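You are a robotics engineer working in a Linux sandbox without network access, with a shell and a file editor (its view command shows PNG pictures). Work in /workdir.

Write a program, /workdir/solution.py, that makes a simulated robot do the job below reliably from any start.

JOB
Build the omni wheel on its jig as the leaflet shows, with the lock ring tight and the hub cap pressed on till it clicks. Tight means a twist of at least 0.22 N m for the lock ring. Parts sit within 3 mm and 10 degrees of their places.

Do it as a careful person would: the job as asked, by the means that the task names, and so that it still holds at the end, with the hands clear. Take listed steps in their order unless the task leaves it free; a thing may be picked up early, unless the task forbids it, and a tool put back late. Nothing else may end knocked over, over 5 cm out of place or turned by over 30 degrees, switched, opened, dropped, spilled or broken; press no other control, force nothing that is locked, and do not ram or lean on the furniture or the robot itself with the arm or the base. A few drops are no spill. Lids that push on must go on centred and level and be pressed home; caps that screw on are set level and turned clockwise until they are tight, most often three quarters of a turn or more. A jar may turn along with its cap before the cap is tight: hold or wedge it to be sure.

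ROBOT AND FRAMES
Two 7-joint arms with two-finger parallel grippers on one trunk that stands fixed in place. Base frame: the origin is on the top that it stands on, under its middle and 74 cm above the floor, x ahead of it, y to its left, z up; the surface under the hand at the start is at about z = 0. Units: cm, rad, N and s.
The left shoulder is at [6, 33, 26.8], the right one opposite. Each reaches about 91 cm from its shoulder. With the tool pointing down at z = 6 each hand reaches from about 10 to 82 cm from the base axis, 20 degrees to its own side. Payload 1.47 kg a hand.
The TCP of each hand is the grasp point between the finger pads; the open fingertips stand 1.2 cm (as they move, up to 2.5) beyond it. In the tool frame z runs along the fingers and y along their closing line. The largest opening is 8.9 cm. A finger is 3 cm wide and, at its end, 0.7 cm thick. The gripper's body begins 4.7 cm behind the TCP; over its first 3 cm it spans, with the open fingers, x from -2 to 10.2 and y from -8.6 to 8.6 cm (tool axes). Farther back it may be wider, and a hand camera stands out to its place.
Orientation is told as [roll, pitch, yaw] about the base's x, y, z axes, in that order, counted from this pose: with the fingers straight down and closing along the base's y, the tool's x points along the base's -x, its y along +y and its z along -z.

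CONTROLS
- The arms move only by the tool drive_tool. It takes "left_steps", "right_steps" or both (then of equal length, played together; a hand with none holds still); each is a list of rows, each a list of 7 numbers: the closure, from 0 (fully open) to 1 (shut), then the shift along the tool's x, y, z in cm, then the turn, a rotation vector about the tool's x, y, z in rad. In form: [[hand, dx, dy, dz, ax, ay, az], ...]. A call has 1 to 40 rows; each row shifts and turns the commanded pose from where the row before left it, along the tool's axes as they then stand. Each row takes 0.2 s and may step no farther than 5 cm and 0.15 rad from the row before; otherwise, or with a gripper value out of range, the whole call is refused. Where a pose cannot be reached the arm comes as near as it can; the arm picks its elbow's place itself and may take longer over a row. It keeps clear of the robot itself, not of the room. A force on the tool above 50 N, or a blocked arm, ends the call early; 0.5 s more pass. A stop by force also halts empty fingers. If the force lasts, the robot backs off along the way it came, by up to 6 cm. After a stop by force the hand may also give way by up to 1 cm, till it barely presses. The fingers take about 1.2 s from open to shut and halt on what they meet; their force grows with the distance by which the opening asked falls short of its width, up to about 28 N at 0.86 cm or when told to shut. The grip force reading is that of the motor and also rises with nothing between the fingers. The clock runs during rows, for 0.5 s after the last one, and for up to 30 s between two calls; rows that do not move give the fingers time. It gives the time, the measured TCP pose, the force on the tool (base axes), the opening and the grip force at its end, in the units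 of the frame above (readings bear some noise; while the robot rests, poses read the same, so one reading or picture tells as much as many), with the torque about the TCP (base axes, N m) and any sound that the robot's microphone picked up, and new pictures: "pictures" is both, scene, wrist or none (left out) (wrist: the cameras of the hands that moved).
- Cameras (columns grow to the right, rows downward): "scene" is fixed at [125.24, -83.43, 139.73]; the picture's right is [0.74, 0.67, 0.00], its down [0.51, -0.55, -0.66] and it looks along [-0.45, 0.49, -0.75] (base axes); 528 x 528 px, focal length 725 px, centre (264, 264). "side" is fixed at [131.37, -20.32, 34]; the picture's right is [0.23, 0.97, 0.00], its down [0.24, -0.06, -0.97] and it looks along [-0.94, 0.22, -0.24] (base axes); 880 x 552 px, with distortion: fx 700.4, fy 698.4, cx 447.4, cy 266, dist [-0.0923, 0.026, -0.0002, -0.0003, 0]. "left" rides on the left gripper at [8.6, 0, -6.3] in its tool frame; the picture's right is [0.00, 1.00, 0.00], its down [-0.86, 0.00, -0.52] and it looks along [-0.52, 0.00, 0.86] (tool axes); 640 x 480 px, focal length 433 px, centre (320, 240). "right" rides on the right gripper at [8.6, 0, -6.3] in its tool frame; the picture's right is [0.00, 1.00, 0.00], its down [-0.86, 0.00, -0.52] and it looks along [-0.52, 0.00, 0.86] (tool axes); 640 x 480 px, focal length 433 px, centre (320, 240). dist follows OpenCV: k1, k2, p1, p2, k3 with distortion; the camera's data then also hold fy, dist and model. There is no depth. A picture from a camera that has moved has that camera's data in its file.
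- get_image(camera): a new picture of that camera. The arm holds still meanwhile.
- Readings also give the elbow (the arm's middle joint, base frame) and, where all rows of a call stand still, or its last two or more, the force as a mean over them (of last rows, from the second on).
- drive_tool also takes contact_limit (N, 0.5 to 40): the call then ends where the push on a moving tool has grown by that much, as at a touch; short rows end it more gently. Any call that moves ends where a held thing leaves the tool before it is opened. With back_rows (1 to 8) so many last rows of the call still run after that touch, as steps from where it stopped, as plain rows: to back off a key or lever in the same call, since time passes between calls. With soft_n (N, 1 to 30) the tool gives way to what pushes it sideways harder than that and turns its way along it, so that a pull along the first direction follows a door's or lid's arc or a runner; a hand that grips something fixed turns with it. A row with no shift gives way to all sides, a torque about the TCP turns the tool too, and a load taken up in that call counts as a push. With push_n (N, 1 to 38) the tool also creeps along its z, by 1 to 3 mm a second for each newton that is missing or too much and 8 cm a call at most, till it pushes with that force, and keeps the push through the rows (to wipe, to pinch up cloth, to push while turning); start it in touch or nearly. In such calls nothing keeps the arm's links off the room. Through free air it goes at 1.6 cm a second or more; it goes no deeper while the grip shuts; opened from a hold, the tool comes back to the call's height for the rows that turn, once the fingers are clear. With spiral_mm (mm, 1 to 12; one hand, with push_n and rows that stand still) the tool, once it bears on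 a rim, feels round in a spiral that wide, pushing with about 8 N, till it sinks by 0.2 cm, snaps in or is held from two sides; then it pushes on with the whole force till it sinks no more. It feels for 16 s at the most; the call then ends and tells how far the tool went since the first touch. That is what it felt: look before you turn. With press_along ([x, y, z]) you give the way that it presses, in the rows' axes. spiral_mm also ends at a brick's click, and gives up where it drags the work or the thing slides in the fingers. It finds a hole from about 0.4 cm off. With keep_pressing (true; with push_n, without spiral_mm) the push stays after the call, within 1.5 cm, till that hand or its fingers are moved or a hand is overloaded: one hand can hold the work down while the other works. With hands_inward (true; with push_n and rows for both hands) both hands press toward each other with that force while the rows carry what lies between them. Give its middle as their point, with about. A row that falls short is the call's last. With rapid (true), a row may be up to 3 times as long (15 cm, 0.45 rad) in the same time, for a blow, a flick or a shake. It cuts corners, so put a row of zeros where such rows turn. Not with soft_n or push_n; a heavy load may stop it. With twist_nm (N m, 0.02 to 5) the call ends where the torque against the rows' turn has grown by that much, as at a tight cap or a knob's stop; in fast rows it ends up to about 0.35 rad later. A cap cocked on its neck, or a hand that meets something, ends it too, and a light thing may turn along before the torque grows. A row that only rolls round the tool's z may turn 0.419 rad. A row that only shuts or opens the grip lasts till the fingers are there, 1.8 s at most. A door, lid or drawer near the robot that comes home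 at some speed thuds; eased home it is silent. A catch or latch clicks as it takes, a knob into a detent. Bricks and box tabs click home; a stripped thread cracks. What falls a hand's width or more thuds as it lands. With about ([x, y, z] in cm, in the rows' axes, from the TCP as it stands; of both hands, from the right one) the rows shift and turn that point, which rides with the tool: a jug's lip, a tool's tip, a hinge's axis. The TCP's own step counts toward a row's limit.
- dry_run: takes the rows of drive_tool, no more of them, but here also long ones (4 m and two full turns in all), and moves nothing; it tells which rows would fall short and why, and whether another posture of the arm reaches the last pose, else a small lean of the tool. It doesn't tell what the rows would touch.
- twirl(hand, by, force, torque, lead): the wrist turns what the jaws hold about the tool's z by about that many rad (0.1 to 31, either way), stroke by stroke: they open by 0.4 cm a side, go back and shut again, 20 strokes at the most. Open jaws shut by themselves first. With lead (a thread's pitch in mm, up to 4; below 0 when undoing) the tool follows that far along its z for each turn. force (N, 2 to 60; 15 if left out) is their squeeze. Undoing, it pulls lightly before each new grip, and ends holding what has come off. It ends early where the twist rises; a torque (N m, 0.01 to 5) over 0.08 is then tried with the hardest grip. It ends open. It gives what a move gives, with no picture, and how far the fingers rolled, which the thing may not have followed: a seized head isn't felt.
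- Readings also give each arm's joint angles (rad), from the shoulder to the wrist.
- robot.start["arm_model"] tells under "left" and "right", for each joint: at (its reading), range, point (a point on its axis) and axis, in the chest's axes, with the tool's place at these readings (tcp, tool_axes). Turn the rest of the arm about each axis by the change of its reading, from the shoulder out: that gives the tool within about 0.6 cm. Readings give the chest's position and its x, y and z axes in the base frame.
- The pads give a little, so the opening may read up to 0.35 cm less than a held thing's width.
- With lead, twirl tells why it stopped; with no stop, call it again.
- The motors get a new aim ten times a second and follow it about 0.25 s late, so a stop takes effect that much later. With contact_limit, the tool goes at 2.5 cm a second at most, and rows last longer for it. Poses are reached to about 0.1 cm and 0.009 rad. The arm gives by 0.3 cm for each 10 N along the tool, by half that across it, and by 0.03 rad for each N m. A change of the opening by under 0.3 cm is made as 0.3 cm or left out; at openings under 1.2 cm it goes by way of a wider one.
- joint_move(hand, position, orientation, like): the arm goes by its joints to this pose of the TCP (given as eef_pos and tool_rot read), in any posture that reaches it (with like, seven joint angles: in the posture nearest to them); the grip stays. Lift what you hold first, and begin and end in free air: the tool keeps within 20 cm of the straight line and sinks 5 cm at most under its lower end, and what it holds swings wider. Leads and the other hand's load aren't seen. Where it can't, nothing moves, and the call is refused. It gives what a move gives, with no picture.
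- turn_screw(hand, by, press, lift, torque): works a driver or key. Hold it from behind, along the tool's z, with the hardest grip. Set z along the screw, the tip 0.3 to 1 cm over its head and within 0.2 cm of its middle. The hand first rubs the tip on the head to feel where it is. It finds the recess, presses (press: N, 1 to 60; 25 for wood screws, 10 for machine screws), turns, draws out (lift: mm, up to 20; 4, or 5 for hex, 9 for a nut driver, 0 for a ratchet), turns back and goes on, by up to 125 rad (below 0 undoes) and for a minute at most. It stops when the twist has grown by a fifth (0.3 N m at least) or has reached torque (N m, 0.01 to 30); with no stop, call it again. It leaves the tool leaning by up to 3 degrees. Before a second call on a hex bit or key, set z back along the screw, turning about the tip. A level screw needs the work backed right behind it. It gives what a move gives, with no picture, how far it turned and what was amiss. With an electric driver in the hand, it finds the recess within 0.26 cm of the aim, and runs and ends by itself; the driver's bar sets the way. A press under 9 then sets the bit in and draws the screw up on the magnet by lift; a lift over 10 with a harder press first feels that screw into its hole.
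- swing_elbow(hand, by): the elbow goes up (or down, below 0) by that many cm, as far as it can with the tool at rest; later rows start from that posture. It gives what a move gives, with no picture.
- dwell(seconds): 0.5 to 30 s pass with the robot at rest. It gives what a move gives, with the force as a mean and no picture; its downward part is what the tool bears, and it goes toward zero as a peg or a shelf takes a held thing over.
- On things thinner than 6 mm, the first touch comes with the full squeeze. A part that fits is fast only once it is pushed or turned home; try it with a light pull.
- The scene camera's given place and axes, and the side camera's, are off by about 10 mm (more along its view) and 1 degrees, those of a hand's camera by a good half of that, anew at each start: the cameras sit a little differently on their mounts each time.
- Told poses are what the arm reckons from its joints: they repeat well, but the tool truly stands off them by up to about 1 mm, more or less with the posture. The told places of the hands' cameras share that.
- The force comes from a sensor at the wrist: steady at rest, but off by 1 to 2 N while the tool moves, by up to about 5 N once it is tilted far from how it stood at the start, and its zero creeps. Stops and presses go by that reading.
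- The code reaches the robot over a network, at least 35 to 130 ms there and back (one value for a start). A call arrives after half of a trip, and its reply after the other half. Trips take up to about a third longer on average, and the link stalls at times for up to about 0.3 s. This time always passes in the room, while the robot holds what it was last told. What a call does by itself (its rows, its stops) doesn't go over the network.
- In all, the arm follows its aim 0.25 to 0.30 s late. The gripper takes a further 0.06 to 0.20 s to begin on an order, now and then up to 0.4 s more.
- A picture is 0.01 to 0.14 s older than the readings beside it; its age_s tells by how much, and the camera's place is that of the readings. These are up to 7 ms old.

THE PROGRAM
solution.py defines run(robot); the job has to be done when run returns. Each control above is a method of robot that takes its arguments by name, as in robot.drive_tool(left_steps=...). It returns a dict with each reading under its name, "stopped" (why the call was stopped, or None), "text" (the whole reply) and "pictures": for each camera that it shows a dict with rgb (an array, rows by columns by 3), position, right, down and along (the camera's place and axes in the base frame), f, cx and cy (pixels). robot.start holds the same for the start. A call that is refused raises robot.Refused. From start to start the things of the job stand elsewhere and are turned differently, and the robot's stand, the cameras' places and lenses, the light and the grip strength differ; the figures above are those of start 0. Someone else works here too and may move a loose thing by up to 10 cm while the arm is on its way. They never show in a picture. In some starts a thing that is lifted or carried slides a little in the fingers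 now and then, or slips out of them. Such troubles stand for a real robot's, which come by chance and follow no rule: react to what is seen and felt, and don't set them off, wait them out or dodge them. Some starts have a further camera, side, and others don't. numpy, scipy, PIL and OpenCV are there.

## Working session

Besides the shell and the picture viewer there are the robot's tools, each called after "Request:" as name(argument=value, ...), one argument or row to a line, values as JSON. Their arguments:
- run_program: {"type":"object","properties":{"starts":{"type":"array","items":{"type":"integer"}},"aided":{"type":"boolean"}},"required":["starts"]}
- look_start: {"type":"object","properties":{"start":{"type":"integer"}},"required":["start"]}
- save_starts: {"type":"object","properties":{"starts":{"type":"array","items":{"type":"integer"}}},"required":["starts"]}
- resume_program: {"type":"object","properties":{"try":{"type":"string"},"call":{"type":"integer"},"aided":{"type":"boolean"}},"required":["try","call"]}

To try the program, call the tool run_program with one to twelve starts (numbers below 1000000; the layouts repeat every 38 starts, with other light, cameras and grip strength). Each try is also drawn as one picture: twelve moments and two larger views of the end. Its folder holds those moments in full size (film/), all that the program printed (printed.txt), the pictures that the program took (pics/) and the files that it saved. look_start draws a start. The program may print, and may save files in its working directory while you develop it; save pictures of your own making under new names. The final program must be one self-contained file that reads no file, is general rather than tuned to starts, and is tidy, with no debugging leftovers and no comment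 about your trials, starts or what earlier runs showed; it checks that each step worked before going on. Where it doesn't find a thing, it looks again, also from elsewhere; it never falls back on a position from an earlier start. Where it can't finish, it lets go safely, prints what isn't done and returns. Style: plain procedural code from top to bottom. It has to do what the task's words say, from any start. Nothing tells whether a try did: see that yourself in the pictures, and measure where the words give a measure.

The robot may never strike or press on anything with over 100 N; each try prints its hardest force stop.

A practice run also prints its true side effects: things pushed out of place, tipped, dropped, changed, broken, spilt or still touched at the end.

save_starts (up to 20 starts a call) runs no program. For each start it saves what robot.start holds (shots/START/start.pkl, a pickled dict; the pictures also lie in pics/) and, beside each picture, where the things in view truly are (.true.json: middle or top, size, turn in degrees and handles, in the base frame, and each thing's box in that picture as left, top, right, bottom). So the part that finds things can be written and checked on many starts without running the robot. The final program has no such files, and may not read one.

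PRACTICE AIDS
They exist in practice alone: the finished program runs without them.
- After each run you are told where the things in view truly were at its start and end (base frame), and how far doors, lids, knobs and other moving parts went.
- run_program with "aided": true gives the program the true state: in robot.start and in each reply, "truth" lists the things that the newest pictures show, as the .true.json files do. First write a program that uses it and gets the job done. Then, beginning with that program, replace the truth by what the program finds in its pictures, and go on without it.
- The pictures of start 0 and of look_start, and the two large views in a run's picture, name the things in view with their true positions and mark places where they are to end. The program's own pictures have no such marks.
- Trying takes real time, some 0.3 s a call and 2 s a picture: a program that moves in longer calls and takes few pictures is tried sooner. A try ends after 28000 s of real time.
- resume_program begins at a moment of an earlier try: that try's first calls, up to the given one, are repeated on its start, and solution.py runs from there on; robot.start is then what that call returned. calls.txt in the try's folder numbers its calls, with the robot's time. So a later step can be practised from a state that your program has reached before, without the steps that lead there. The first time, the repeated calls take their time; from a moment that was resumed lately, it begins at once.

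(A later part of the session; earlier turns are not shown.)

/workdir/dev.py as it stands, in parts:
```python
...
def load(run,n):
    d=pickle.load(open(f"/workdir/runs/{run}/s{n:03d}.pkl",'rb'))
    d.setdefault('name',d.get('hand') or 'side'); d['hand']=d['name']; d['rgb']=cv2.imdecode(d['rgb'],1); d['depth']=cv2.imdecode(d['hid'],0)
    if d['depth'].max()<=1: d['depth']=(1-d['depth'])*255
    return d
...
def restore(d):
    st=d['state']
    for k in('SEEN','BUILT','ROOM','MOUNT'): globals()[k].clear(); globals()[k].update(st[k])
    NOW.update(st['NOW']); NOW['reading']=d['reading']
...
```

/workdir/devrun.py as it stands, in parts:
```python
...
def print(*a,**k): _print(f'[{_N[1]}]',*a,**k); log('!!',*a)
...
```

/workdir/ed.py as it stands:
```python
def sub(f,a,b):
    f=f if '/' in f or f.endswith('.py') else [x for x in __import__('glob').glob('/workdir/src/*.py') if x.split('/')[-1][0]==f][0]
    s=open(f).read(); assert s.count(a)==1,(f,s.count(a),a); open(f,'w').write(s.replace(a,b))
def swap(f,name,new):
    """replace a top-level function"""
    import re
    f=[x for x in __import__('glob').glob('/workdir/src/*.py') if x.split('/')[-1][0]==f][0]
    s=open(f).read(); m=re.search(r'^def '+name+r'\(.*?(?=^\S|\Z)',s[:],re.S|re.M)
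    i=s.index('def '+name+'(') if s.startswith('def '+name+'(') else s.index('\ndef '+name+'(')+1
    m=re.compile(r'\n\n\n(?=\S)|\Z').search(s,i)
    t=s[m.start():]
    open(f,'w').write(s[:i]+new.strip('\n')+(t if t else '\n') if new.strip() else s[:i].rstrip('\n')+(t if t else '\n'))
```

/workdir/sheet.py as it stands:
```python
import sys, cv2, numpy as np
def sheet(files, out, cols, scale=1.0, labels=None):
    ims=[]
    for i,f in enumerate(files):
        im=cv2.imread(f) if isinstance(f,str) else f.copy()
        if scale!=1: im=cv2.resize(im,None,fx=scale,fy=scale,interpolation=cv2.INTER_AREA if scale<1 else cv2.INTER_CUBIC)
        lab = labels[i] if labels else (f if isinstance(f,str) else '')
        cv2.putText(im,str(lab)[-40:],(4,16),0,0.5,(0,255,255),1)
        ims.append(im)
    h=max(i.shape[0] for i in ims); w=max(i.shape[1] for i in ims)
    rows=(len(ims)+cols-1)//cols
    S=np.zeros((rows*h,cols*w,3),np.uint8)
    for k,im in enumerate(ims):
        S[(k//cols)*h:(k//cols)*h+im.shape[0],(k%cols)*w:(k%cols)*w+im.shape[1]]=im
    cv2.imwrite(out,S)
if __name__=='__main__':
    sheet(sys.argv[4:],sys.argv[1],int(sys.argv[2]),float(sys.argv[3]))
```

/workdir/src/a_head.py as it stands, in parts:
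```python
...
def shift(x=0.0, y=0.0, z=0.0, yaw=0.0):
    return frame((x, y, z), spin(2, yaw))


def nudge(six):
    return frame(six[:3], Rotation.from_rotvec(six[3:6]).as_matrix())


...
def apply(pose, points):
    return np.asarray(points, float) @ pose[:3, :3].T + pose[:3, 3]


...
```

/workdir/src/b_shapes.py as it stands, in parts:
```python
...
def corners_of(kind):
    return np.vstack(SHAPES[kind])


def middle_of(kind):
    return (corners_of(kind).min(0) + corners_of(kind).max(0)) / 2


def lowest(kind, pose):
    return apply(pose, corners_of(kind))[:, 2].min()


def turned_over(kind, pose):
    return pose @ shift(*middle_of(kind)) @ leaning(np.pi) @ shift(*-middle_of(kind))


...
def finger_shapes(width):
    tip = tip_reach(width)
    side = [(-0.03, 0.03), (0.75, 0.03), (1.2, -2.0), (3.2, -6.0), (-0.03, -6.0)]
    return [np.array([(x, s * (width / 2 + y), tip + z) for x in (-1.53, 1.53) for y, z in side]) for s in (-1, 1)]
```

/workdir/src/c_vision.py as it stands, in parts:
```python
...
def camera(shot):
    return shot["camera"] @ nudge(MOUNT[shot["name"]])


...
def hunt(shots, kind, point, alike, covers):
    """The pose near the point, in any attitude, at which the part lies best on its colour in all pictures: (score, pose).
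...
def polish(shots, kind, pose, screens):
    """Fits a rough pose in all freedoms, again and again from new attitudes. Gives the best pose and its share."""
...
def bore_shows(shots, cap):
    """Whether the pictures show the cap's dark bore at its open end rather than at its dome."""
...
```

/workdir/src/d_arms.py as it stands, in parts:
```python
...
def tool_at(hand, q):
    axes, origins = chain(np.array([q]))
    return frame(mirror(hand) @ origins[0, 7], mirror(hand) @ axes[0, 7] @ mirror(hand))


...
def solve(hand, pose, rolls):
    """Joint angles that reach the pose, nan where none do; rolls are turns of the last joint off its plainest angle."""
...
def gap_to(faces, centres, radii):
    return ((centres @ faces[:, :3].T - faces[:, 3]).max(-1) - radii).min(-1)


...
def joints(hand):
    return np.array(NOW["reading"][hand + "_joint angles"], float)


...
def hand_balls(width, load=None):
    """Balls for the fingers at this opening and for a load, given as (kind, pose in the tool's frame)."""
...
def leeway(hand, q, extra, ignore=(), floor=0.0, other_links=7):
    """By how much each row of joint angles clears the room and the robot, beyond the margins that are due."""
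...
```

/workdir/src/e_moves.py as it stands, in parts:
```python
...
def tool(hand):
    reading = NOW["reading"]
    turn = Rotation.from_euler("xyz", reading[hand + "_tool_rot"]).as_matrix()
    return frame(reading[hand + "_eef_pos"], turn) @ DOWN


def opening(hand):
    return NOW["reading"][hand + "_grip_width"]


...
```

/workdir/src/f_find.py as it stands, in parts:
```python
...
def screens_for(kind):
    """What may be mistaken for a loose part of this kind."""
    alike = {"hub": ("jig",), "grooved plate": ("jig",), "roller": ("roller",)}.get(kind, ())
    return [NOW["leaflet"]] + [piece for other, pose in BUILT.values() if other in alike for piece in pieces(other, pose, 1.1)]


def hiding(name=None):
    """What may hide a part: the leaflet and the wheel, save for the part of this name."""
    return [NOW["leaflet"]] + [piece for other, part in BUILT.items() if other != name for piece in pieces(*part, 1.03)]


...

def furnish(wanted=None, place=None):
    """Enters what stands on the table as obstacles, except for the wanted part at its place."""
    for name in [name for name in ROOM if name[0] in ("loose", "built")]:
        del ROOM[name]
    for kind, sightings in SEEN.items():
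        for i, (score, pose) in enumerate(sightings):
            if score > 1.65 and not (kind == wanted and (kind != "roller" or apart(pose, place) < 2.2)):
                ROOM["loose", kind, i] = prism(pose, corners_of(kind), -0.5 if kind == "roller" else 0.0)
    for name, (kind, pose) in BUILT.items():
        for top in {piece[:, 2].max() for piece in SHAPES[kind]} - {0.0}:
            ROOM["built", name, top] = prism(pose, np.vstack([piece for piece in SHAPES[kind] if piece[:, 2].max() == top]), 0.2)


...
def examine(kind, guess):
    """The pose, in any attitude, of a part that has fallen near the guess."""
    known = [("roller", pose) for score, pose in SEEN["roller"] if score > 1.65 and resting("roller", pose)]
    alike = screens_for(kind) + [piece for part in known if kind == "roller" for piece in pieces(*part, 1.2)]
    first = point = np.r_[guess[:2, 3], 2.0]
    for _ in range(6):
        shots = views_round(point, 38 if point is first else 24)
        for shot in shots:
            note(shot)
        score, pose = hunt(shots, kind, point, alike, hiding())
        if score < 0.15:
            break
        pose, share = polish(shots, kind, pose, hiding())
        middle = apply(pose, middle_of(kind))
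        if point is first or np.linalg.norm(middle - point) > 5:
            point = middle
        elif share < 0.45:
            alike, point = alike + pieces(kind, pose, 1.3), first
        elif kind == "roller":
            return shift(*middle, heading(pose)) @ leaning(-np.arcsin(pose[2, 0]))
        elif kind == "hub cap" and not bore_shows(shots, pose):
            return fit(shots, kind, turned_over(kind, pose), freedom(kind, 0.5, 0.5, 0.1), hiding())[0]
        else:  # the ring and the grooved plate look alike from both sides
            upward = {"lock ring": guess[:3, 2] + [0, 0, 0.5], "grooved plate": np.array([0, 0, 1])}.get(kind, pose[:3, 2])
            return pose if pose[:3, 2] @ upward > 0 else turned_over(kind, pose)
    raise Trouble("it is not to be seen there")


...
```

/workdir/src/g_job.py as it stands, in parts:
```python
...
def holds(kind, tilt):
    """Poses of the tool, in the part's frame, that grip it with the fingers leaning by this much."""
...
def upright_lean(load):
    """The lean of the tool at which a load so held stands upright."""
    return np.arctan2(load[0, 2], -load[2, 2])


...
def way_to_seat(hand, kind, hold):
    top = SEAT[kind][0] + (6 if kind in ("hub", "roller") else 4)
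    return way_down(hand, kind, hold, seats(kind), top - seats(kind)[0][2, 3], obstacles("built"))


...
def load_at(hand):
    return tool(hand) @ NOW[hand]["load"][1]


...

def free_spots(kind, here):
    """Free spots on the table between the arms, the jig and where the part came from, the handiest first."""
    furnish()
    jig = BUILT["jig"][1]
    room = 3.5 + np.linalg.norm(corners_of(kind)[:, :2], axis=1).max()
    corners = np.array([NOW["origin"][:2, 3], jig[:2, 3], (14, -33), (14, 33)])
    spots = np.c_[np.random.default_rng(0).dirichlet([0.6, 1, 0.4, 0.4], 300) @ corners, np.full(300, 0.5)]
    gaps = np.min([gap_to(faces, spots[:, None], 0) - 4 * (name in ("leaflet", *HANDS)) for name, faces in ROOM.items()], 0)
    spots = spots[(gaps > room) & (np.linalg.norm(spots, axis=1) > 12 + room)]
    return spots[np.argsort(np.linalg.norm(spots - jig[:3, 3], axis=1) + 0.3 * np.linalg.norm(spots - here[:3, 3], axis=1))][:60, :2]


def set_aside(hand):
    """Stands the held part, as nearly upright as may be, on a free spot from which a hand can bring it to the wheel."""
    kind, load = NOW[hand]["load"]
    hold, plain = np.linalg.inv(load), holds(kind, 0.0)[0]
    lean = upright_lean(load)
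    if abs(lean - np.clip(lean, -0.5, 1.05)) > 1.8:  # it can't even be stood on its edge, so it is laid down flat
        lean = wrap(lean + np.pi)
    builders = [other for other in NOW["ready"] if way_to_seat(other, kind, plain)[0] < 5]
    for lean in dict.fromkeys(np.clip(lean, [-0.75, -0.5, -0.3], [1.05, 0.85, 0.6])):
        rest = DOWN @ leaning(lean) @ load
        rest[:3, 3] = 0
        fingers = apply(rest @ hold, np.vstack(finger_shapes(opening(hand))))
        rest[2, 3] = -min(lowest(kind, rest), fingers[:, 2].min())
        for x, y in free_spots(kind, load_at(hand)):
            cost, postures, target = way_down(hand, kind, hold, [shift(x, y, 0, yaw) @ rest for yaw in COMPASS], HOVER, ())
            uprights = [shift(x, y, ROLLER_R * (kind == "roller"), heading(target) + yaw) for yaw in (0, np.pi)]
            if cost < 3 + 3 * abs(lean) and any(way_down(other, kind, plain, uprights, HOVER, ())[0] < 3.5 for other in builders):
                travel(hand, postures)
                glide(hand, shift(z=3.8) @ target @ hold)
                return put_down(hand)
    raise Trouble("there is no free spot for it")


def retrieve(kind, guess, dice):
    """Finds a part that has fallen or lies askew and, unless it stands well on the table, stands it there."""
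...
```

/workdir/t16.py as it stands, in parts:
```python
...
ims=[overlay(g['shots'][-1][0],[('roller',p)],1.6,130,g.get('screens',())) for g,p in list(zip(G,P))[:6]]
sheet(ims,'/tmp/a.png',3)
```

```bash
cd /workdir; cat > kin.py <<'E'
# kinematic stand-in for the robot: checks planning only
class Kin:
    class Refused(Exception): pass
    held=None
    def put(s,h,q):
        r=dict(NOW['reading']); p=tool_at(h,q)
        r[h+'_joint angles']=q.tolist(); r[h+'_eef_pos']=p[:3,3].tolist(); r[h+'_tool_rot']=Rotation.from_matrix((p@DOWN)[:3,:3]).as_euler('xyz').tolist(); r['stopped']=None; r['heard']=''
        return r
    def joint_move(s,hand,position,orientation,like): return s.put(hand,np.array(like))
    def dwell(s,**k): return NOW['reading']
    def drive_tool(s,**k):
        h='left' if 'left_steps' in k else 'right'; q=joints(h); p=tool_at(h,q)
        for row in k[h+'_steps']:
            p=p@nudge(np.array(row[1:])); Q=solve(h,p,np.arange(0,6.283,0.004)); d=np.nan_to_num(np.abs(Q-q).sum(1),nan=99); q=Q[d.argmin()]
        r=s.put(h,q); w=OPEN*(1-row[0]); r[h+'_grip_width']=w+1.3 if s.held and abs(w+1.3-s.held)<0.01 else w
        return r
E
cat > /tmp/a6.py <<'E'
import os; os.environ['OMP_NUM_THREADS']='1'
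exec(open('/workdir/dev.py').read()); exec(open('/workdir/kin.py').read())
cv2.setNumThreads(1)
import time,re,sys,traceback
from multiprocessing import Pool
cases=[('019_start15','grooved plate',[24,25,26]),('020_start21','grooved plate',[23,24,25]),('020_start22','cover plate',[89,90,91])]
for f in sorted(glob.glob('runs/02[12]*/log.txt')):
    for l in open(f):
        m=re.search(r'DROP (.*) aim .*? (\[\d+, \d+(, \d+)?\])',l) or re.search(r'fit judge (grooved plate) (\[.*?\]).*tilt',l)
        if m: cases.append((f.split('/')[1],m[1],eval(m[2])))
cases=list({c[:2]:c for c in cases}.values())
cases=[c for c in cases if len(sys.argv)<2 or c[1] in sys.argv[1:]]
_pg=plan_grip; _lg=let_go
def one(c):
    global examine,plan_grip,let_go
    run,kind,ns=c; out=[]
    S=[load(run,n) for n in ns]; restore(S[-1]); NOW['robot']=K=Kin(); NOW['origin']=shift(*NOW['origin']) if np.ndim(NOW['origin'])==1 else NOW['origin']
    pt=apply(camera(S[0]),(0,0,28)); pt[2]=2
    sc,r=hunt(S,kind,pt,screens_for(kind),hiding())
    if sc<.2: return run+' none'
    p,sh=polish(S,kind,r,hiding())
    if kind=='hub cap' and not bore_shows(S,p): p=turned_over(kind,p)
    examine=lambda *a:p
    for h in HANDS: NOW[h]['load']=None; NOW[h]['setbacks']=0
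    def plan_grip(*a):
        r=_pg(*a); K.held=r[2][0]; T=p@r[1]
        out.append('%s hold lean %.2f tool tilt %.0f tip z %.2f'%(r[0],upright_lean(np.linalg.inv(r[1])),np.degrees(np.arccos(-T[2,2])),apply(T,np.vstack(finger_shapes(K.held)))[:,2].min())); return r
    def let_go(h,z):
        T=tool(h); r=_lg(h,z); out.append('-> %s part tilt %.0f tool tilt %.0f tip z %.2f'%(r[:3,3].round(1),np.degrees(np.arccos(np.clip(r[2,2],-1,1))),np.degrees(np.arccos(-T[2,2])),apply(T,np.vstack(finger_shapes(K.held)))[:,2].min())); return r
    t=time.time()
    try: retrieve(kind,p,lambda:0)
    except Trouble as e: out.append('TROUBLE '+str(e))
    except Exception: out.append(traceback.format_exc())
    return '%s %s %s tilt %.0f: '%(run,kind,p[:3,3].round(1),np.degrees(np.arccos(p[2,2])))+' '.join(out)+' %.0fs'%(time.time()-t)
with Pool(2) as P:
    for r in P.imap(one,cases,1): print(r,flush=True)
E
time python3 /tmp/a6.py
```

```text
019_start15 grooved plate [ 31.5 -25.    5.2] tilt 18: right hold lean -0.00 tool tilt 18 tip z 3.97 TROUBLE there is no free spot for it 4s
020_start21 grooved plate [ 33.  -15.2   1.8] tilt 17: right hold lean -0.00 tool tilt 17 tip z 0.74 TROUBLE there is no free spot for it 4s
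020_start22 cover plate [36.1 -6.2  2.8] tilt 26: right hold lean -0.00 tool tilt 26 tip z 2.16 -> [28.3  3.8 -0.4] part tilt 0 tool tilt 0 tip z 0.12 1s
021_start0 grooved plate [36.7  0.3  0.6] tilt 7: right hold lean -0.00 tool tilt 7 tip z 0.53 -> [32.4 -9.1 -0.4] part tilt 0 tool tilt 0 tip z -0.28 0s
021_start2 grooved plate [ 30.7 -12.1   0.8] tilt 8: right hold lean 0.00 tool tilt 8 tip z 0.29 -> [18.3 11.9 -0.4] part tilt 0 tool tilt 0 tip z -0.28 0s
021_start3 grooved plate [50.5 -7.6  6.6] tilt 69: right hold lean -0.60 tool tilt 41 tip z 3.91 TROUBLE there is no free spot for it 3s
021_start34 cover plate [ 40.6 -27.1   0.6] tilt 6: right hold lean -0.00 tool tilt 6 tip z 0.83 -> [30.4  3.8 -0.4] part tilt 0 tool tilt 0 tip z 0.12 0s
021_start36 hub cap [39.  17.7  4.9] tilt 4: left hold lean -0.03 tool tilt nan tip z 5.10 -> [30.9 19.9 -0.3] part tilt 4 tool tilt 2 tip z -0.13 6s
021_start37 grooved plate [ 44.9 -16.4   0.5] tilt 5: left hold lean 0.00 tool tilt 5 tip z 0.16 -> [30.1 -0.1 -0.4] part tilt 0 tool tilt 0 tip z -0.28 0s
021_start5 grooved plate [60.3 -2.5  0.7] tilt 7: left hold lean 0.00 tool tilt 7 tip z 0.28 -> [42.5 12.6 -0.4] part tilt 0 tool tilt 0 tip z -0.28 0s
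021_start6 cover plate [ 22.2 -13.6   5.5] tilt 9: right hold lean -0.00 tool tilt 9 tip z 5.77 TROUBLE there is no free spot for it 2s
022_start11 none
022_start13 hub [  7.2 -12.7   2.3] tilt 108: right hold lean 1.38 tool tilt 29 tip z 0.73 -> [24.  -8.3  0.3] part tilt 19 tool tilt 60 tip z -0.50 2s
022_start13 lock ring [35.   3.2  1.7] tilt 160: left hold lean 2.30 tool tilt 29 tip z -0.07 Traceback (most recent call last):
  File "/tmp/a6.py", line 31, in one
    try: retrieve(kind,p,lambda:0)
         ~~~~~~~~^^^^^^^^^^^^^^^^^
  File "/workdir/src/g_job.py", line 273, in retrieve
    set_aside(hand)
    ~~~~~~~~~^^^^^^
  File "/workdir/src/g_job.py", line 230, in set_aside
    builders = [other for other in NOW["ready"] if way_to_seat(other, kind, plain)[0] < 5]
                                                   ~~~~~~~~~~~^^^^^^^^^^^^^^^^^^^^
  File "/workdir/src/g_job.py", line 94, in way_to_seat
    return way_down(hand, kind, hold, seats(kind), top - seats(kind)[0][2, 3], obstacles("built"))
                                      ~~~~~^^^^^^
  File "/workdir/src/g_job.py", line 69, in seats
    base = BUILT[under][1]
           ~~~~~^^^^^^^
KeyError: 'cover plate'
 23s
022_start13 hub cap [ 37.2 -11.4   1.3] tilt 91: right hold lean 1.58 tool tilt 0 tip z 0.68 Traceback (most recent call last):
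  File "/tmp/a6.py", line 31, in one
    try: retrieve(kind,p,lambda:0)
         ~~~~~~~~^^^^^^^^^^^^^^^^^
  File "/workdir/src/g_job.py", line 273, in retrieve
    set_aside(hand)
    ~~~~~~~~~^^^^^^
  File "/workdir/src/g_job.py", line 230, in set_aside
    builders = [other for other in NOW["ready"] if way_to_seat(other, kind, plain)[0] < 5]
                                                   ~~~~~~~~~~~^^^^^^^^^^^^^^^^^^^^
  File "/workdir/src/g_job.py", line 94, in way_to_seat
    return way_down(hand, kind, hold, seats(kind), top - seats(kind)[0][2, 3], obstacles("built"))
                                      ~~~~~^^^^^^
  File "/workdir/src/g_job.py", line 69, in seats
    base = BUILT[under][1]
           ~~~~~^^^^^^^
KeyError: 'lock ring'
 0s
022_start14 hub [ 23.7 -25.8  -0.1] tilt 1:  0s
022_start14 lock ring [ 22.5 -35.8  -0.1] tilt 2:  0s
022_start14 hub cap [ 36.2 -41.7   1.7] tilt 177: right hold lean 2.66 tool tilt 29 tip z 0.31 Traceback (most recent call last):
  File "/tmp/a6.py", line 31, in one
    try: retrieve(kind,p,lambda:0)
         ~~~~~~~~^^^^^^^^^^^^^^^^^
  File "/workdir/src/g_job.py", line 273, in retrieve
    set_aside(hand)
    ~~~~~~~~~^^^^^^
  File "/workdir/src/g_job.py", line 230, in set_aside
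    builders = [other for other in NOW["ready"] if way_to_seat(other, kind, plain)[0] < 5]
                                                   ~~~~~~~~~~~^^^^^^^^^^^^^^^^^^^^
  File "/workdir/src/g_job.py", line 94, in way_to_seat
    return way_down(hand, kind, hold, seats(kind), top - seats(kind)[0][2, 3], obstacles("built"))
                                      ~~~~~^^^^^^
  File "/workdir/src/g_job.py", line 69, in seats
    base = BUILT[under][1]
           ~~~~~^^^^^^^
KeyError: 'lock ring'
 0s
022_start16 lock ring [42.6  3.3  1. ] tilt 179: right hold lean 2.63 tool tilt 29 tip z -0.06 Traceback (most recent call last):
  File "/tmp/a6.py", line 31, in one
    try: retrieve(kind,p,lambda:0)
         ~~~~~~~~^^^^^^^^^^^^^^^^^
  File "/workdir/src/g_job.py", line 273, in retrieve
    set_aside(hand)
    ~~~~~~~~~^^^^^^
  File "/workdir/src/g_job.py", line 230, in set_aside
    builders = [other for other in NOW["ready"] if way_to_seat(other, kind, plain)[0] < 5]
                                                   ~~~~~~~~~~~^^^^^^^^^^^^^^^^^^^^
  File "/workdir/src/g_job.py", line 94, in way_to_seat
    return way_down(hand, kind, hold, seats(kind), top - seats(kind)[0][2, 3], obstacles("built"))
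                                      ~~~~~^^^^^^
  File "/workdir/src/g_job.py", line 69, in seats
    base = BUILT[under][1]
           ~~~~~^^^^^^^
KeyError: 'cover plate'
 0s
022_start24 hub [ 25.6 -15.7   2.4] tilt 108: left hold lean 1.38 tool tilt 29 tip z 0.82 TROUBLE no free way for the left arm 19s
022_start24 lock ring [ 28. -13.   1.] tilt 180: right hold lean 2.64 tool tilt 29 tip z -0.04 Traceback (most recent call last):
  File "/tmp/a6.py", line 31, in one
    try: retrieve(kind,p,lambda:0)
         ~~~~~~~~^^^^^^^^^^^^^^^^^
  File "/workdir/src/g_job.py", line 273, in retrieve
    set_aside(hand)
    ~~~~~~~~~^^^^^^
  File "/workdir/src/g_job.py", line 230, in set_aside
    builders = [other for other in NOW["ready"] if way_to_seat(other, kind, plain)[0] < 5]
                                                   ~~~~~~~~~~~^^^^^^^^^^^^^^^^^^^^
  File "/workdir/src/g_job.py", line 94, in way_to_seat
    return way_down(hand, kind, hold, seats(kind), top - seats(kind)[0][2, 3], obstacles("built"))
                                      ~~~~~^^^^^^
  File "/workdir/src/g_job.py", line 69, in seats
    base = BUILT[under][1]
           ~~~~~^^^^^^^
KeyError: 'cover plate'
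 0s
022_start24 hub cap [ 17.3 -24.2   1.5] tilt 177: right hold lean 2.60 tool tilt 29 tip z 0.05 Traceback (most recent call last):
  File "/tmp/a6.py", line 31, in one
    try: retrieve(kind,p,lambda:0)
         ~~~~~~~~^^^^^^^^^^^^^^^^^
  File "/workdir/src/g_job.py", line 273, in retrieve
    set_aside(hand)
    ~~~~~~~~~^^^^^^
  File "/workdir/src/g_job.py", line 230, in set_aside
    builders = [other for other in NOW["ready"] if way_to_seat(other, kind, plain)[0] < 5]
                                                   ~~~~~~~~~~~^^^^^^^^^^^^^^^^^^^^
  File "/workdir/src/g_job.py", line 94, in way_to_seat
    return way_down(hand, kind, hold, seats(kind), top - seats(kind)[0][2, 3], obstacles("built"))
                                      ~~~~~^^^^^^
  File "/workdir/src/g_job.py", line 69, in seats
    base = BUILT[under][1]
           ~~~~~^^^^^^^
KeyError: 'lock ring'
 0s
022_start30 hub [57.1  0.3  2.4] tilt 108: left hold lean 1.63 tool tilt 14 tip z 1.13 -> [ 31.  -11.4   0.8] part tilt 33 tool tilt 60 tip z -0.07 0s
022_start30 lock ring [44.8  5.5  2.1] tilt 91: left hold lean 1.58 tool tilt 0 tip z 1.50 Traceback (most recent call last):
  File "/tmp/a6.py", line 31, in one
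    try: retrieve(kind,p,lambda:0)
         ~~~~~~~~^^^^^^^^^^^^^^^^^
  File "/workdir/src/g_job.py", line 273, in retrieve
    set_aside(hand)
    ~~~~~~~~~^^^^^^
  File "/workdir/src/g_job.py", line 230, in set_aside
    builders = [other for other in NOW["ready"] if way_to_seat(other, kind, plain)[0] < 5]
                                                   ~~~~~~~~~~~^^^^^^^^^^^^^^^^^^^^
  File "/workdir/src/g_job.py", line 94, in way_to_seat
    return way_down(hand, kind, hold, seats(kind), top - seats(kind)[0][2, 3], obstacles("built"))
                                      ~~~~~^^^^^^
  File "/workdir/src/g_job.py", line 69, in seats
    base = BUILT[under][1]
           ~~~~~^^^^^^^
KeyError: 'cover plate'
 0s
022_start30 hub cap [ 58.2 -46.8  -0.1] tilt 1:  0s
022_start7 lock ring [ 22.8 -10.2  -0.1] tilt 1:  0s
022_start7 hub cap [ 36.3 -19.7   1.5] tilt 176: right hold lean 2.59 tool tilt 29 tip z 0.03 Traceback (most recent call last):
  File "/tmp/a6.py", line 31, in one
    try: retrieve(kind,p,lambda:0)
         ~~~~~~~~^^^^^^^^^^^^^^^^^
  File "/workdir/src/g_job.py", line 273, in retrieve
    set_aside(hand)
    ~~~~~~~~~^^^^^^
  File "/workdir/src/g_job.py", line 230, in set_aside
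    builders = [other for other in NOW["ready"] if way_to_seat(other, kind, plain)[0] < 5]
                                                   ~~~~~~~~~~~^^^^^^^^^^^^^^^^^^^^
  File "/workdir/src/g_job.py", line 94, in way_to_seat
    return way_down(hand, kind, hold, seats(kind), top - seats(kind)[0][2, 3], obstacles("built"))
                                      ~~~~~^^^^^^
  File "/workdir/src/g_job.py", line 69, in seats
    base = BUILT[under][1]
           ~~~~~^^^^^^^
KeyError: 'lock ring'
 0s
022_start8 hub [63.6 18.7 -0.1] tilt 1:  0s
022_start8 lock ring [60.   0.2  1.5] tilt 167: left hold lean 2.42 tool tilt 29 tip z -0.02 Traceback (most recent call last):
  File "/tmp/a6.py", line 31, in one
    try: retrieve(kind,p,lambda:0)
         ~~~~~~~~^^^^^^^^^^^^^^^^^
  File "/workdir/src/g_job.py", line 273, in retrieve
    set_aside(hand)
    ~~~~~~~~~^^^^^^
  File "/workdir/src/g_job.py", line 230, in set_aside
    builders = [other for other in NOW["ready"] if way_to_seat(other, kind, plain)[0] < 5]
                                                   ~~~~~~~~~~~^^^^^^^^^^^^^^^^^^^^
  File "/workdir/src/g_job.py", line 94, in way_to_seat
    return way_down(hand, kind, hold, seats(kind), top - seats(kind)[0][2, 3], obstacles("built"))
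                                      ~~~~~^^^^^^
  File "/workdir/src/g_job.py", line 69, in seats
    base = BUILT[under][1]
           ~~~~~^^^^^^^
KeyError: 'cover plate'
 0s
022_start8 hub cap [60.   6.1  1.4] tilt 176: left hold lean 2.58 tool tilt 29 tip z -0.02 Traceback (most recent call last):
  File "/tmp/a6.py", line 31, in one
    try: retrieve(kind,p,lambda:0)
         ~~~~~~~~^^^^^^^^^^^^^^^^^
  File "/workdir/src/g_job.py", line 273, in retrieve
    set_aside(hand)
    ~~~~~~~~~^^^^^^
  File "/workdir/src/g_job.py", line 230, in set_aside
    builders = [other for other in NOW["ready"] if way_to_seat(other, kind, plain)[0] < 5]
                                                   ~~~~~~~~~~~^^^^^^^^^^^^^^^^^^^^
  File "/workdir/src/g_job.py", line 94, in way_to_seat
    return way_down(hand, kind, hold, seats(kind), top - seats(kind)[0][2, 3], obstacles("built"))
                                      ~~~~~^^^^^^
  File "/workdir/src/g_job.py", line 69, in seats
    base = BUILT[under][1]
           ~~~~~^^^^^^^
KeyError: 'lock ring'
 0s/tmp/a6.py:27: RuntimeWarning: invalid value encountered in arccos
  out.append('%s hold lean %.2f tool tilt %.0f tip z %.2f'%(r[0],upright_lean(np.linalg.inv(r[1])),np.degrees(np.arccos(-T[2,2])),apply(T,np.vstack(finger_shapes(K.held)))[:,2].min())); return r

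real	1m5.294s
user	2m3.654s
sys	0m3.164s
```

```bash
cd /workdir; cat > /tmp/e4.py <<'E'
from ed import *
swap('g','free_spots','''
def free_spots(kind, here):
    """Free spots between things that are known to stand on the table, the handiest first."""
    furnish(sure=0.7)
    jig, dice = BUILT["jig"][1], np.random.default_rng(0)
    marks = [NOW["origin"], jig, shift(14, -33), shift(14, 33)] + [pose for seen in SEEN.values() for score, pose in seen if score > 1.8]
    spots = dice.dirichlet(np.full(len(marks), 1.5 / len(marks)), 600) @ np.array([mark[:3, 3] for mark in marks])
    spots[:, 2] = 0.5
    gaps = [gap_to(faces, spots[:, None], 0) - 4 * (name in ("leaflet", *HANDS)) for name, faces in ROOM.items()]
    spare = np.min(gaps + [np.linalg.norm(spots, axis=1) - 12], 0) - np.linalg.norm(corners_of(kind)[:, :2], axis=1).max()
    cost = np.linalg.norm(spots - jig[:3, 3], axis=1) + 0.3 * np.linalg.norm(spots - here[:3, 3], axis=1) + 8 * np.maximum(4 - spare, 0)
    furnish()
    chosen = []
    for i in np.argsort(cost):
        if spare[i] > 0.8 and all(np.linalg.norm(spots[i, :2] - other) > 2.5 for other in chosen):
            chosen.append(spots[i, :2])
    return chosen[:40]
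''')
sub('f','''def furnish(wanted=None, place=None):''','''def furnish(wanted=None, place=None, sure=1.65):''')
sub('f','''            if score > 1.65 and not (kind == wanted''','''            if score > sure and not (kind == wanted''')
sub('f','''        middle = apply(pose, middle_of(kind))
''','''        pose = shift(z=max(0.0, -lowest(kind, pose))) @ pose
        middle = apply(pose, middle_of(kind))
''')
sub('/tmp/a6.py',"    for h in HANDS: NOW[h]['load']","    for k in ('hub','grooved plate','cover plate','lock ring'):\n        if list(PARTS).index(k)<list(PARTS).index(kind): BUILT.setdefault(k,(k,shift(z=HOME.get(k,SEAT[k][1]))@BUILT['jig'][1]))\n    for h in HANDS: NOW[h]['load']")
sub('/tmp/a6.py',"traceback.format_exc()","traceback.format_exc()[-300:]")
sub('/tmp/a6.py',"import time,re,sys","np.seterr(all='ignore')\nimport time,re,sys")
E
PYTHONPATH=. python3 /tmp/e4.py; time python3 /tmp/a6.py
```

```text
019_start15 grooved plate [ 31.5 -25.    5.2] tilt 18: right hold lean -0.00 tool tilt 18 tip z 3.97 TROUBLE there is no free spot for it 2s
020_start21 grooved plate [ 33.  -15.2   1.8] tilt 17: right hold lean -0.00 tool tilt 17 tip z 0.74 TROUBLE there is no free spot for it 2s
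020_start22 cover plate [36.1 -6.2  2.8] tilt 26: right hold lean -0.00 tool tilt 26 tip z 2.16 -> [29.6  4.2 -0.4] part tilt 0 tool tilt 0 tip z 0.12 1s
021_start0 grooved plate [36.7  0.3  0.6] tilt 7: right hold lean -0.00 tool tilt 7 tip z 0.53 -> [50.3 -9.2 -0.4] part tilt 0 tool tilt 0 tip z -0.28 0s
021_start2 grooved plate [ 30.7 -12.1   0.8] tilt 8: right hold lean 0.00 tool tilt 8 tip z 0.29 -> [22.7 -0.5 -0.4] part tilt 0 tool tilt 0 tip z -0.28 0s
021_start3 grooved plate [50.5 -7.6  6.6] tilt 69: right hold lean -0.60 tool tilt 41 tip z 3.91 TROUBLE there is no free spot for it 2s
021_start34 cover plate [ 40.6 -27.1   0.6] tilt 6: right hold lean -0.00 tool tilt 6 tip z 0.83 -> [ 38.4 -33.   -0.4] part tilt 0 tool tilt 0 tip z 0.12 0s
021_start36 hub cap [39.  17.7  4.9] tilt 4: left hold lean -0.03 tool tilt nan tip z 5.10 -> [30.7 20.7 -0.3] part tilt 4 tool tilt 2 tip z -0.13 6s
021_start37 grooved plate [ 44.9 -16.4   0.5] tilt 5: left hold lean 0.00 tool tilt 5 tip z 0.16 -> [29.7 -0.2 -0.4] part tilt 0 tool tilt 0 tip z -0.28 0s
021_start5 grooved plate [60.3 -2.5  0.7] tilt 7: left hold lean 0.00 tool tilt 7 tip z 0.28 -> [66.2  8.4 -0.4] part tilt 0 tool tilt 0 tip z -0.28 0s
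021_start6 cover plate [ 22.2 -13.6   5.5] tilt 9: right hold lean -0.00 tool tilt 9 tip z 5.77 TROUBLE there is no free spot for it 2s
022_start11 none
022_start13 hub [  7.2 -12.7   2.3] tilt 108: right hold lean 1.38 tool tilt 29 tip z 0.73 -> [ 26.3 -16.7   0.3] part tilt 19 tool tilt 60 tip z -0.50 3s
022_start13 lock ring [35.   3.2  1.7] tilt 160: left hold lean 2.80 tool tilt 0 tip z 0.52 -> [ 45.4 -11.3   2. ] part tilt 100 tool tilt 60 tip z 0.29 27s
022_start13 hub cap [ 37.2 -11.4   1.3] tilt 91: right hold lean 1.58 tool tilt 0 tip z 0.68 -> [ 31.4 -15.8   0.3] part tilt 31 tool tilt 60 tip z -0.87 2s
022_start14 hub [ 23.7 -25.8  -0.1] tilt 1:  0s
022_start14 lock ring [ 22.5 -35.8  -0.1] tilt 2:  0s
022_start14 hub cap [ 36.2 -41.7   1.7] tilt 177: right hold lean 2.66 tool tilt 29 tip z 0.31 -> [ 36.7 -39.1   1. ] part tilt 93 tool tilt 60 tip z -1.26 1s
022_start16 lock ring [42.6  3.3  1. ] tilt 179: right hold lean 2.63 tool tilt 29 tip z -0.06 -> [43.7  4.7  1.9] part tilt 90 tool tilt 60 tip z -0.54 1s
022_start24 hub [ 25.6 -15.7   2.4] tilt 108: left hold lean 1.38 tool tilt 29 tip z 0.82 TROUBLE no free way for the left arm 18s
022_start24 lock ring [ 28. -13.   1.] tilt 180: left hold lean 2.63 tool tilt 29 tip z -0.04 TROUBLE no free way for the left arm 24s
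022_start24 hub cap [ 17.3 -24.2   1.5] tilt 177: right hold lean 2.60 tool tilt 29 tip z 0.05 -> [19.5 -7.9  1. ] part tilt 89 tool tilt 60 tip z -1.28 1s
022_start30 hub [57.1  0.3  2.4] tilt 108: left hold lean 1.63 tool tilt 14 tip z 1.13 -> [45.  10.4  0.8] part tilt 33 tool tilt 60 tip z -0.07 1s
022_start30 lock ring [44.8  5.5  2.1] tilt 91: left hold lean 2.08 tool tilt 29 tip z 0.70 -> [29.6 -0.5  1.5] part tilt 59 tool tilt 60 tip z -0.07 1s
022_start30 hub cap [ 58.2 -46.8  -0.1] tilt 1:  0s
022_start7 lock ring [ 22.8 -10.2  -0.1] tilt 1:  0s
022_start7 hub cap [ 36.3 -19.7   1.5] tilt 176: right hold lean 2.64 tool tilt 29 tip z 0.03 -> [ 30.8 -11.1   1. ] part tilt 91 tool tilt 60 tip z -1.27 1s
022_start8 hub [63.6 18.7 -0.1] tilt 1:  0s
022_start8 lock ring [60.   0.2  1.5] tilt 167: left hold lean -2.31 tool tilt 60 tip z -0.02 -> [64.1  5.8  0.8] part tilt 179 tool tilt 47 tip z -0.78 2s
022_start8 hub cap [60.   6.1  1.4] tilt 176: left hold lean 2.71 tool tilt 29 tip z -0.02 -> [49.3  3.3  1.1] part tilt 95 tool tilt 60 tip z -1.24 1s
real	1m21.943s
user	2m36.316s
sys	0m3.513s
```

```bash
cd /workdir; cat > /tmp/a7.py <<'E'
exec(open('/workdir/dev.py').read())
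import matplotlib; matplotlib.use('Agg'); import matplotlib.pyplot as plt
fig,ax=plt.subplots(2,2,figsize=(14,12))
for a,(run,kind,n) in zip(ax.ravel(),[('019_start15','grooved plate',26),('020_start21','grooved plate',25),('021_start3','grooved plate',28),('021_start6','cover plate',84)]):
    d=load(run,n); restore(d); NOW['origin']=shift(*NOW['origin']); SEEN[kind]=[]
    sp=free_spots(kind,BUILT['jig'][1]); print(run,len(sp),NOW['origin'][:2,3],[round(way_to_seat(h,kind,holds(kind,0.0)[0])[0],1) for h in HANDS])
    X,Y=np.meshgrid(np.arange(-10,100,.5),np.arange(-60,60,.5)); P=np.c_[X.ravel(),Y.ravel(),np.full(X.size,.5)]
    for sure,c in((.7,'orange'),(1.65,'k')):
        furnish(sure=sure); G=np.min([gap_to(f,P[:,None],0) for f in ROOM.values()],0).reshape(X.shape); a.contour(X,Y,G,[0],colors=c)
    for k,v in SEEN.items():
        for s,p in v:
            if s>.7: a.text(*p[:2,3],'%s %.1f'%(k[:5],s),fontsize=7)
    for s in sp: a.plot(*s,'g.')
    a.plot(*NOW['origin'][:2,3],'r*'); a.set_aspect('equal'); a.set_title(run)
plt.tight_layout(); plt.savefig('/tmp/a.png',dpi=90)
E
python3 /tmp/a7.py
```

```text
Traceback (most recent call last):
  File "/tmp/a7.py", line 2, in <module>
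    import matplotlib; matplotlib.use('Agg'); import matplotlib.pyplot as plt
    ^^^^^^^^^^^^^^^^^
ModuleNotFoundError: No module named 'matplotlib'
```

View /tmp/a.png

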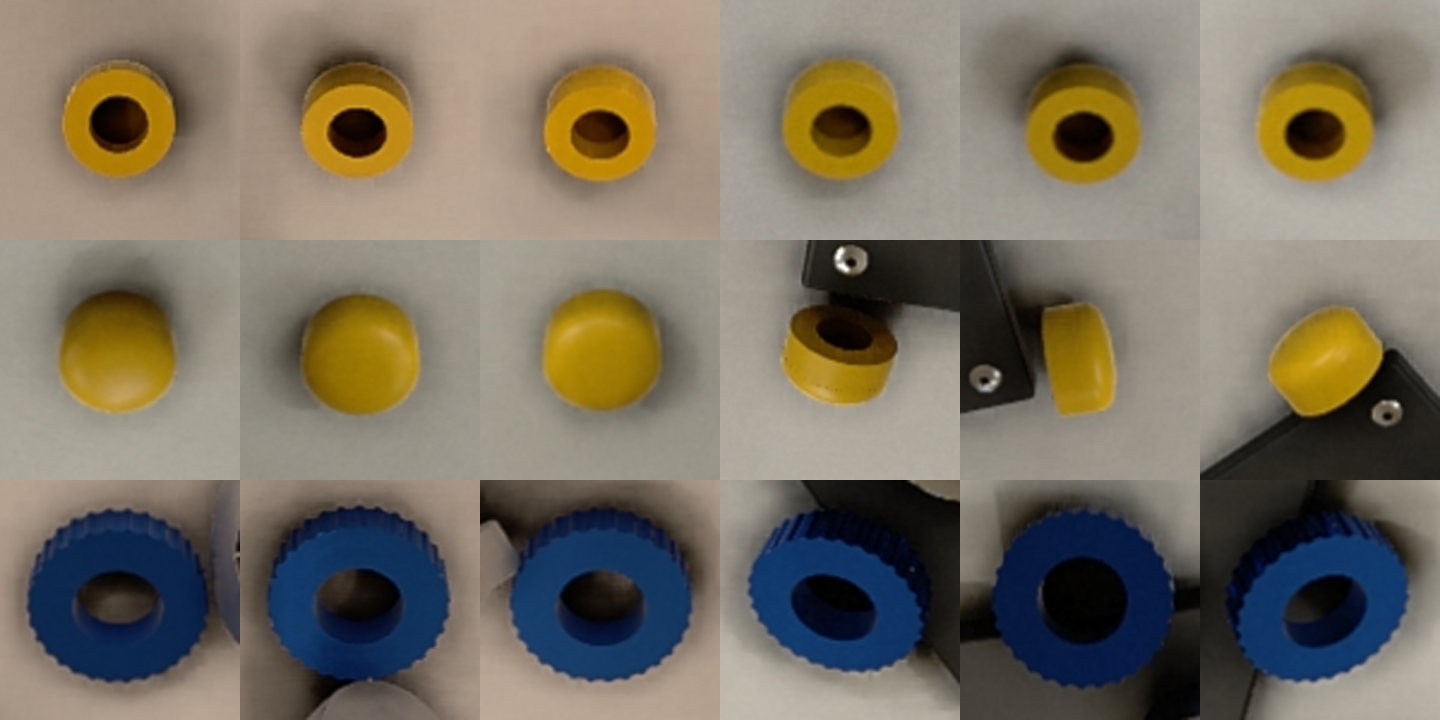

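```bash
cd /workdir; cat > /tmp/a7.py <<'E'
exec(open('/workdir/dev.py').read())
ims=[]
for (run,kind,n) in [('019_start15','grooved plate',26),('020_start21','grooved plate',25),('021_start3','grooved plate',28),('021_start6','cover plate',84)]:
    d=load(run,n); restore(d); NOW['origin']=shift(*NOW['origin']); SEEN[kind]=[]
    sp=free_spots(kind,BUILT['jig'][1]); print(run,len(sp),NOW['origin'][:2,3],[round(way_to_seat(h,kind,holds(kind,0.0)[0])[0],1) for h in HANDS])
    X,Y=np.meshgrid(np.arange(-10,100,.2),np.arange(-60,60,.2)); P=np.c_[X.ravel(),Y.ravel(),np.full(X.size,.5)]
    im=np.full(X.shape+(3,),255,np.uint8); px=lambda p:(int((p[0]+10)*5),int((p[1]+60)*5))
    for sure,c in((.7,(0,180,255)),(1.65,(160,160,160))):
        furnish(sure=sure); G=np.min([gap_to(f,P[:,None],0) for f in ROOM.values()],0).reshape(X.shape); im[G<0]=c
    for k,v in SEEN.items():
        for s,p in v:
            if s>.7 and k!='roller': cv2.putText(im,'%s %.1f'%(k[:5],s),px(p[:2,3]),0,.4,(0,0,0))
    for s in sp: cv2.circle(im,px(s),3,(0,160,0),-1)
    cv2.circle(im,px(NOW['origin'][:2,3]),5,(0,0,255),-1); ims.append(im)
sheet(ims,'/tmp/a.png',2)
E
python3 /tmp/a7.py
```

```text
019_start15 23 [32.871  7.261] [np.float64(0.3), np.float64(0.7)]
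020_start21 31 [25.678 18.111] [np.float64(0.1), np.float64(1.0)]
021_start3 8 [66.651  4.148] [np.float64(0.0), np.float64(0.2)]
021_start6 21 [32.111  3.045] [np.float64(0.2), np.float64(0.6)]
```

View /tmp/a.png

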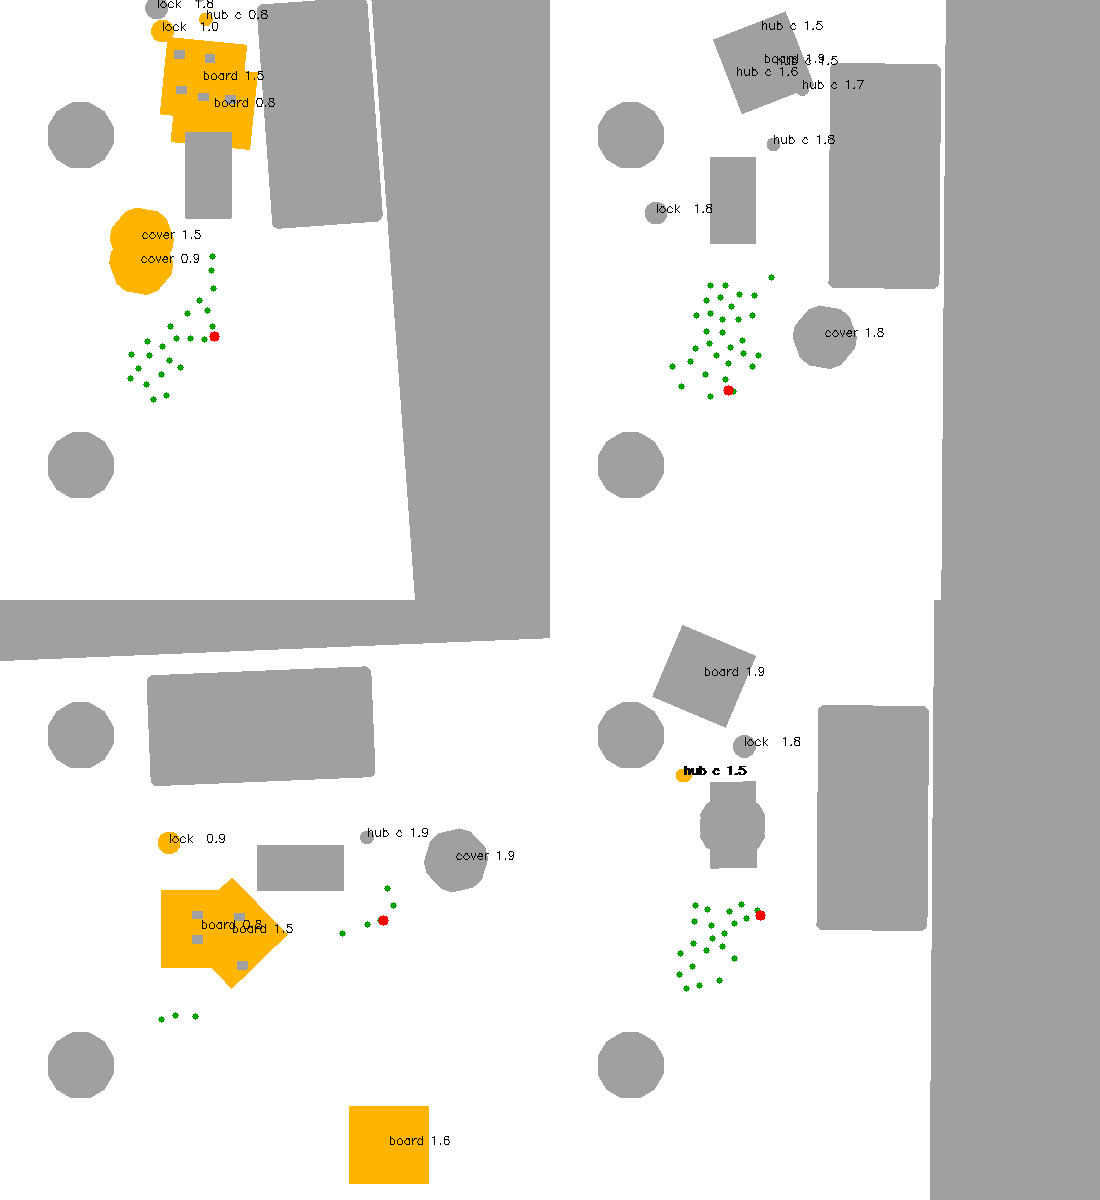

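```bash
cd /workdir; cat > /tmp/a8.py <<'E'
import sys; sys.argv=['x','none']
exec(open('/tmp/a6.py').read().split('with Pool')[0])
_wd=way_down
def way_down(hand,kind,hold,targets,h,ig):
    r=_wd(hand,kind,hold,targets,h,ig); 
    if N[0]<8: print(hand,len(targets),P4(targets[0]),P4(targets[0]@hold),r[0], opening(hand))
    N[0]+=1; return r
N=[0]
print(one(('020_start21','grooved plate',[23,24,25])))
_rt=route
def route(hand,goal,extra):
    try: return _rt(hand,goal,extra)
    except Blocked:
        ends=np.array([joints(hand),goal]); print('ROUTE',hand,ends,joints(OTHER[hand]),leeway(hand,ends,extra,floor=FLIGHT),leeway(hand,ends,extra,floor=-9),P4(tool_at(hand,goal))); raise
print(one(('022_start24','hub',[17,18,19])))
print(one(('022_start24','lock ring',[26,27,28])))
E
python3 /tmp/a8.py
```

```text
left 6 (26.53 -20.05 3.70 y89.8 t0.0) (26.53 -20.05 5.74 y-0.2 t0.0) inf 8.88
right 6 (26.53 -20.05 3.70 y89.8 t0.0) (26.53 -20.05 5.74 y-0.2 t0.0) inf 6.799999999999999
right 12 (27.87 -1.11 0.00 y30.0 t0.0) (27.87 -1.11 2.04 y-180.0 t0.0) 0.10419054570719405 6.799999999999999
right 12 (24.07 -0.52 0.00 y30.0 t0.0) (24.07 -0.52 2.04 y-180.0 t0.0) 0.10847450684489801 6.799999999999999
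right 12 (26.35 1.38 0.00 y30.0 t0.0) (26.35 1.38 2.04 y-180.0 t0.0) 0.10370151622426255 6.799999999999999
right 12 (30.95 -0.97 0.00 y30.0 t0.0) (30.95 -0.97 2.04 y-180.0 t0.0) 0.09598096198030288 6.799999999999999
right 12 (27.66 3.96 0.00 y30.0 t0.0) (27.66 3.96 2.04 y-180.0 t0.0) 0.1058761262499993 6.799999999999999
right 12 (24.53 3.80 0.00 y30.0 t0.0) (24.53 3.80 2.04 y-180.0 t0.0) 0.10297973548064546 6.799999999999999
020_start21 grooved plate [ 33.  -15.2   1.8] tilt 17: right hold lean -0.00 tool tilt 17 tip z 0.74 TROUBLE there is no free spot for it 2s
ROUTE left [[-1.97   0.201 -0.036  1.799  0.01   1.141 -1.606]
 [ 1.436  0.292 -0.048  2.032 -0.639  0.898 -1.199]] [-2.4    0.2    0.     1.8    0.     1.142 -1.6  ] [2.695 3.943] [2.695 5.725] (23.95 -15.91 12.64 y-172.8 t28.6)
022_start24 hub [ 25.6 -15.7   2.4] tilt 108: left hold lean 1.38 tool tilt 29 tip z 0.82 TROUBLE no free way for the left arm 19s
ROUTE left [[-1.97   0.201 -0.037  1.799  0.01   1.141 -1.606]
 [ 1.109  0.672  0.002  1.392  0.029  1.576  0.056]] [-2.2   -0.1    0.     2.     0.     1.242 -1.6  ] [2.739 3.096] [2.739 4.395] (28.02 -13.06 11.76 y-60.0 t28.6)
022_start24 lock ring [ 28. -13.   1.] tilt 180: left hold lean 2.63 tool tilt 29 tip z -0.04 TROUBLE no free way for the left arm 22s
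```

```bash
cd /workdir; PYTHONPATH=. python3 - <<'E'
from ed import *
sub('g','''    builders = [other''','''    spots = free_spots(kind, load_at(hand))
    builders = [other''')
sub('g','for x, y in free_spots(kind, load_at(hand)):','for x, y in spots:')
E
cat > /tmp/a9.py <<'E'
exec(open('/workdir/dev.py').read())
d=load('022_start24',19); restore(d); furnish()
r=dict(NOW['reading']); r['right_joint angles']=[-2.4,.2,0,1.8,0,1.142,-1.6]; NOW['reading']=r
print(NOW['leaflet'].round(0).tolist(),ROOM['wall'])
for q2,q4 in ((-.7,.8),(-.45,1.1),(-.45,1.75),(-.1,2),(.2,1.8),(-.7,2.3),(-.3,2.4),(-.1,1.0),(0,.5)):
    Q=np.array([(q1,q2,0,q4,0,min(np.pi-q2-q4,2.9),-1.6) for q1 in np.arange(-2,1.5,.25)])
    print(q2,q4,leeway('left',Q,hand_balls(6),floor=FLIGHT).round(0))
print(leeway('left',Q,hand_balls(6),['wall'],floor=FLIGHT).round(0))
E
python3 /tmp/a9.py
```

```text
[[36.0, 17.0, 0.0], [46.0, 28.0, 28.0], [50.0, 32.0, 0.0], [67.0, -14.0, 0.0], [78.0, -3.0, 28.0], [81.0, 1.0, 0.0]] [[ -0.706  -0.709  -0.    -59.723]]
-0.7 0.8 [4. 4. 4. 4. 4. 4. 4. 4. 4. 4. 4. 4. 4. 4.]
-0.45 1.1 [13. 13. 13. 13. 11. 11. 12. 13. 13. 13. 13. 13. 13. 13.]
-0.45 1.75 [10.  5.  1. -2. -5. -6. -4. -0.  4. 10. 15. 15. 15. 12.]
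-0.1 2 [  5.  -3. -10. -15. -19. -20. -18. -13.  -6.  -2.   7.  15.  15.  13.]
0.2 1.8 [  3.  -8. -16. -22. -27. -28. -26. -20. -11.  -6.   2.  14.  14.   6.]
-0.7 2.3 [12.  7.  3.  1. -2. -2. -1.  2.  7.  8. 14. 15. 15.  9.]
-0.3 2.4 [  8.   1.  -4.  -8. -12. -12. -11.  -6.  -1.  -3.   6.  13.  13.   9.]
-0.1 1.0 [10.  4. -0. -3. -6. -7. -5. -2.  3.  9. 15. 15. 15. 10.]
0 0.5 [10. 10.  7.  5.  3.  2.  4.  6. 10. 10. 10. 10. 10.  8.]
[10. 10. 10. 10. 10. 10. 10. 10. 10. 10. 10. 10. 10.  8.]
```

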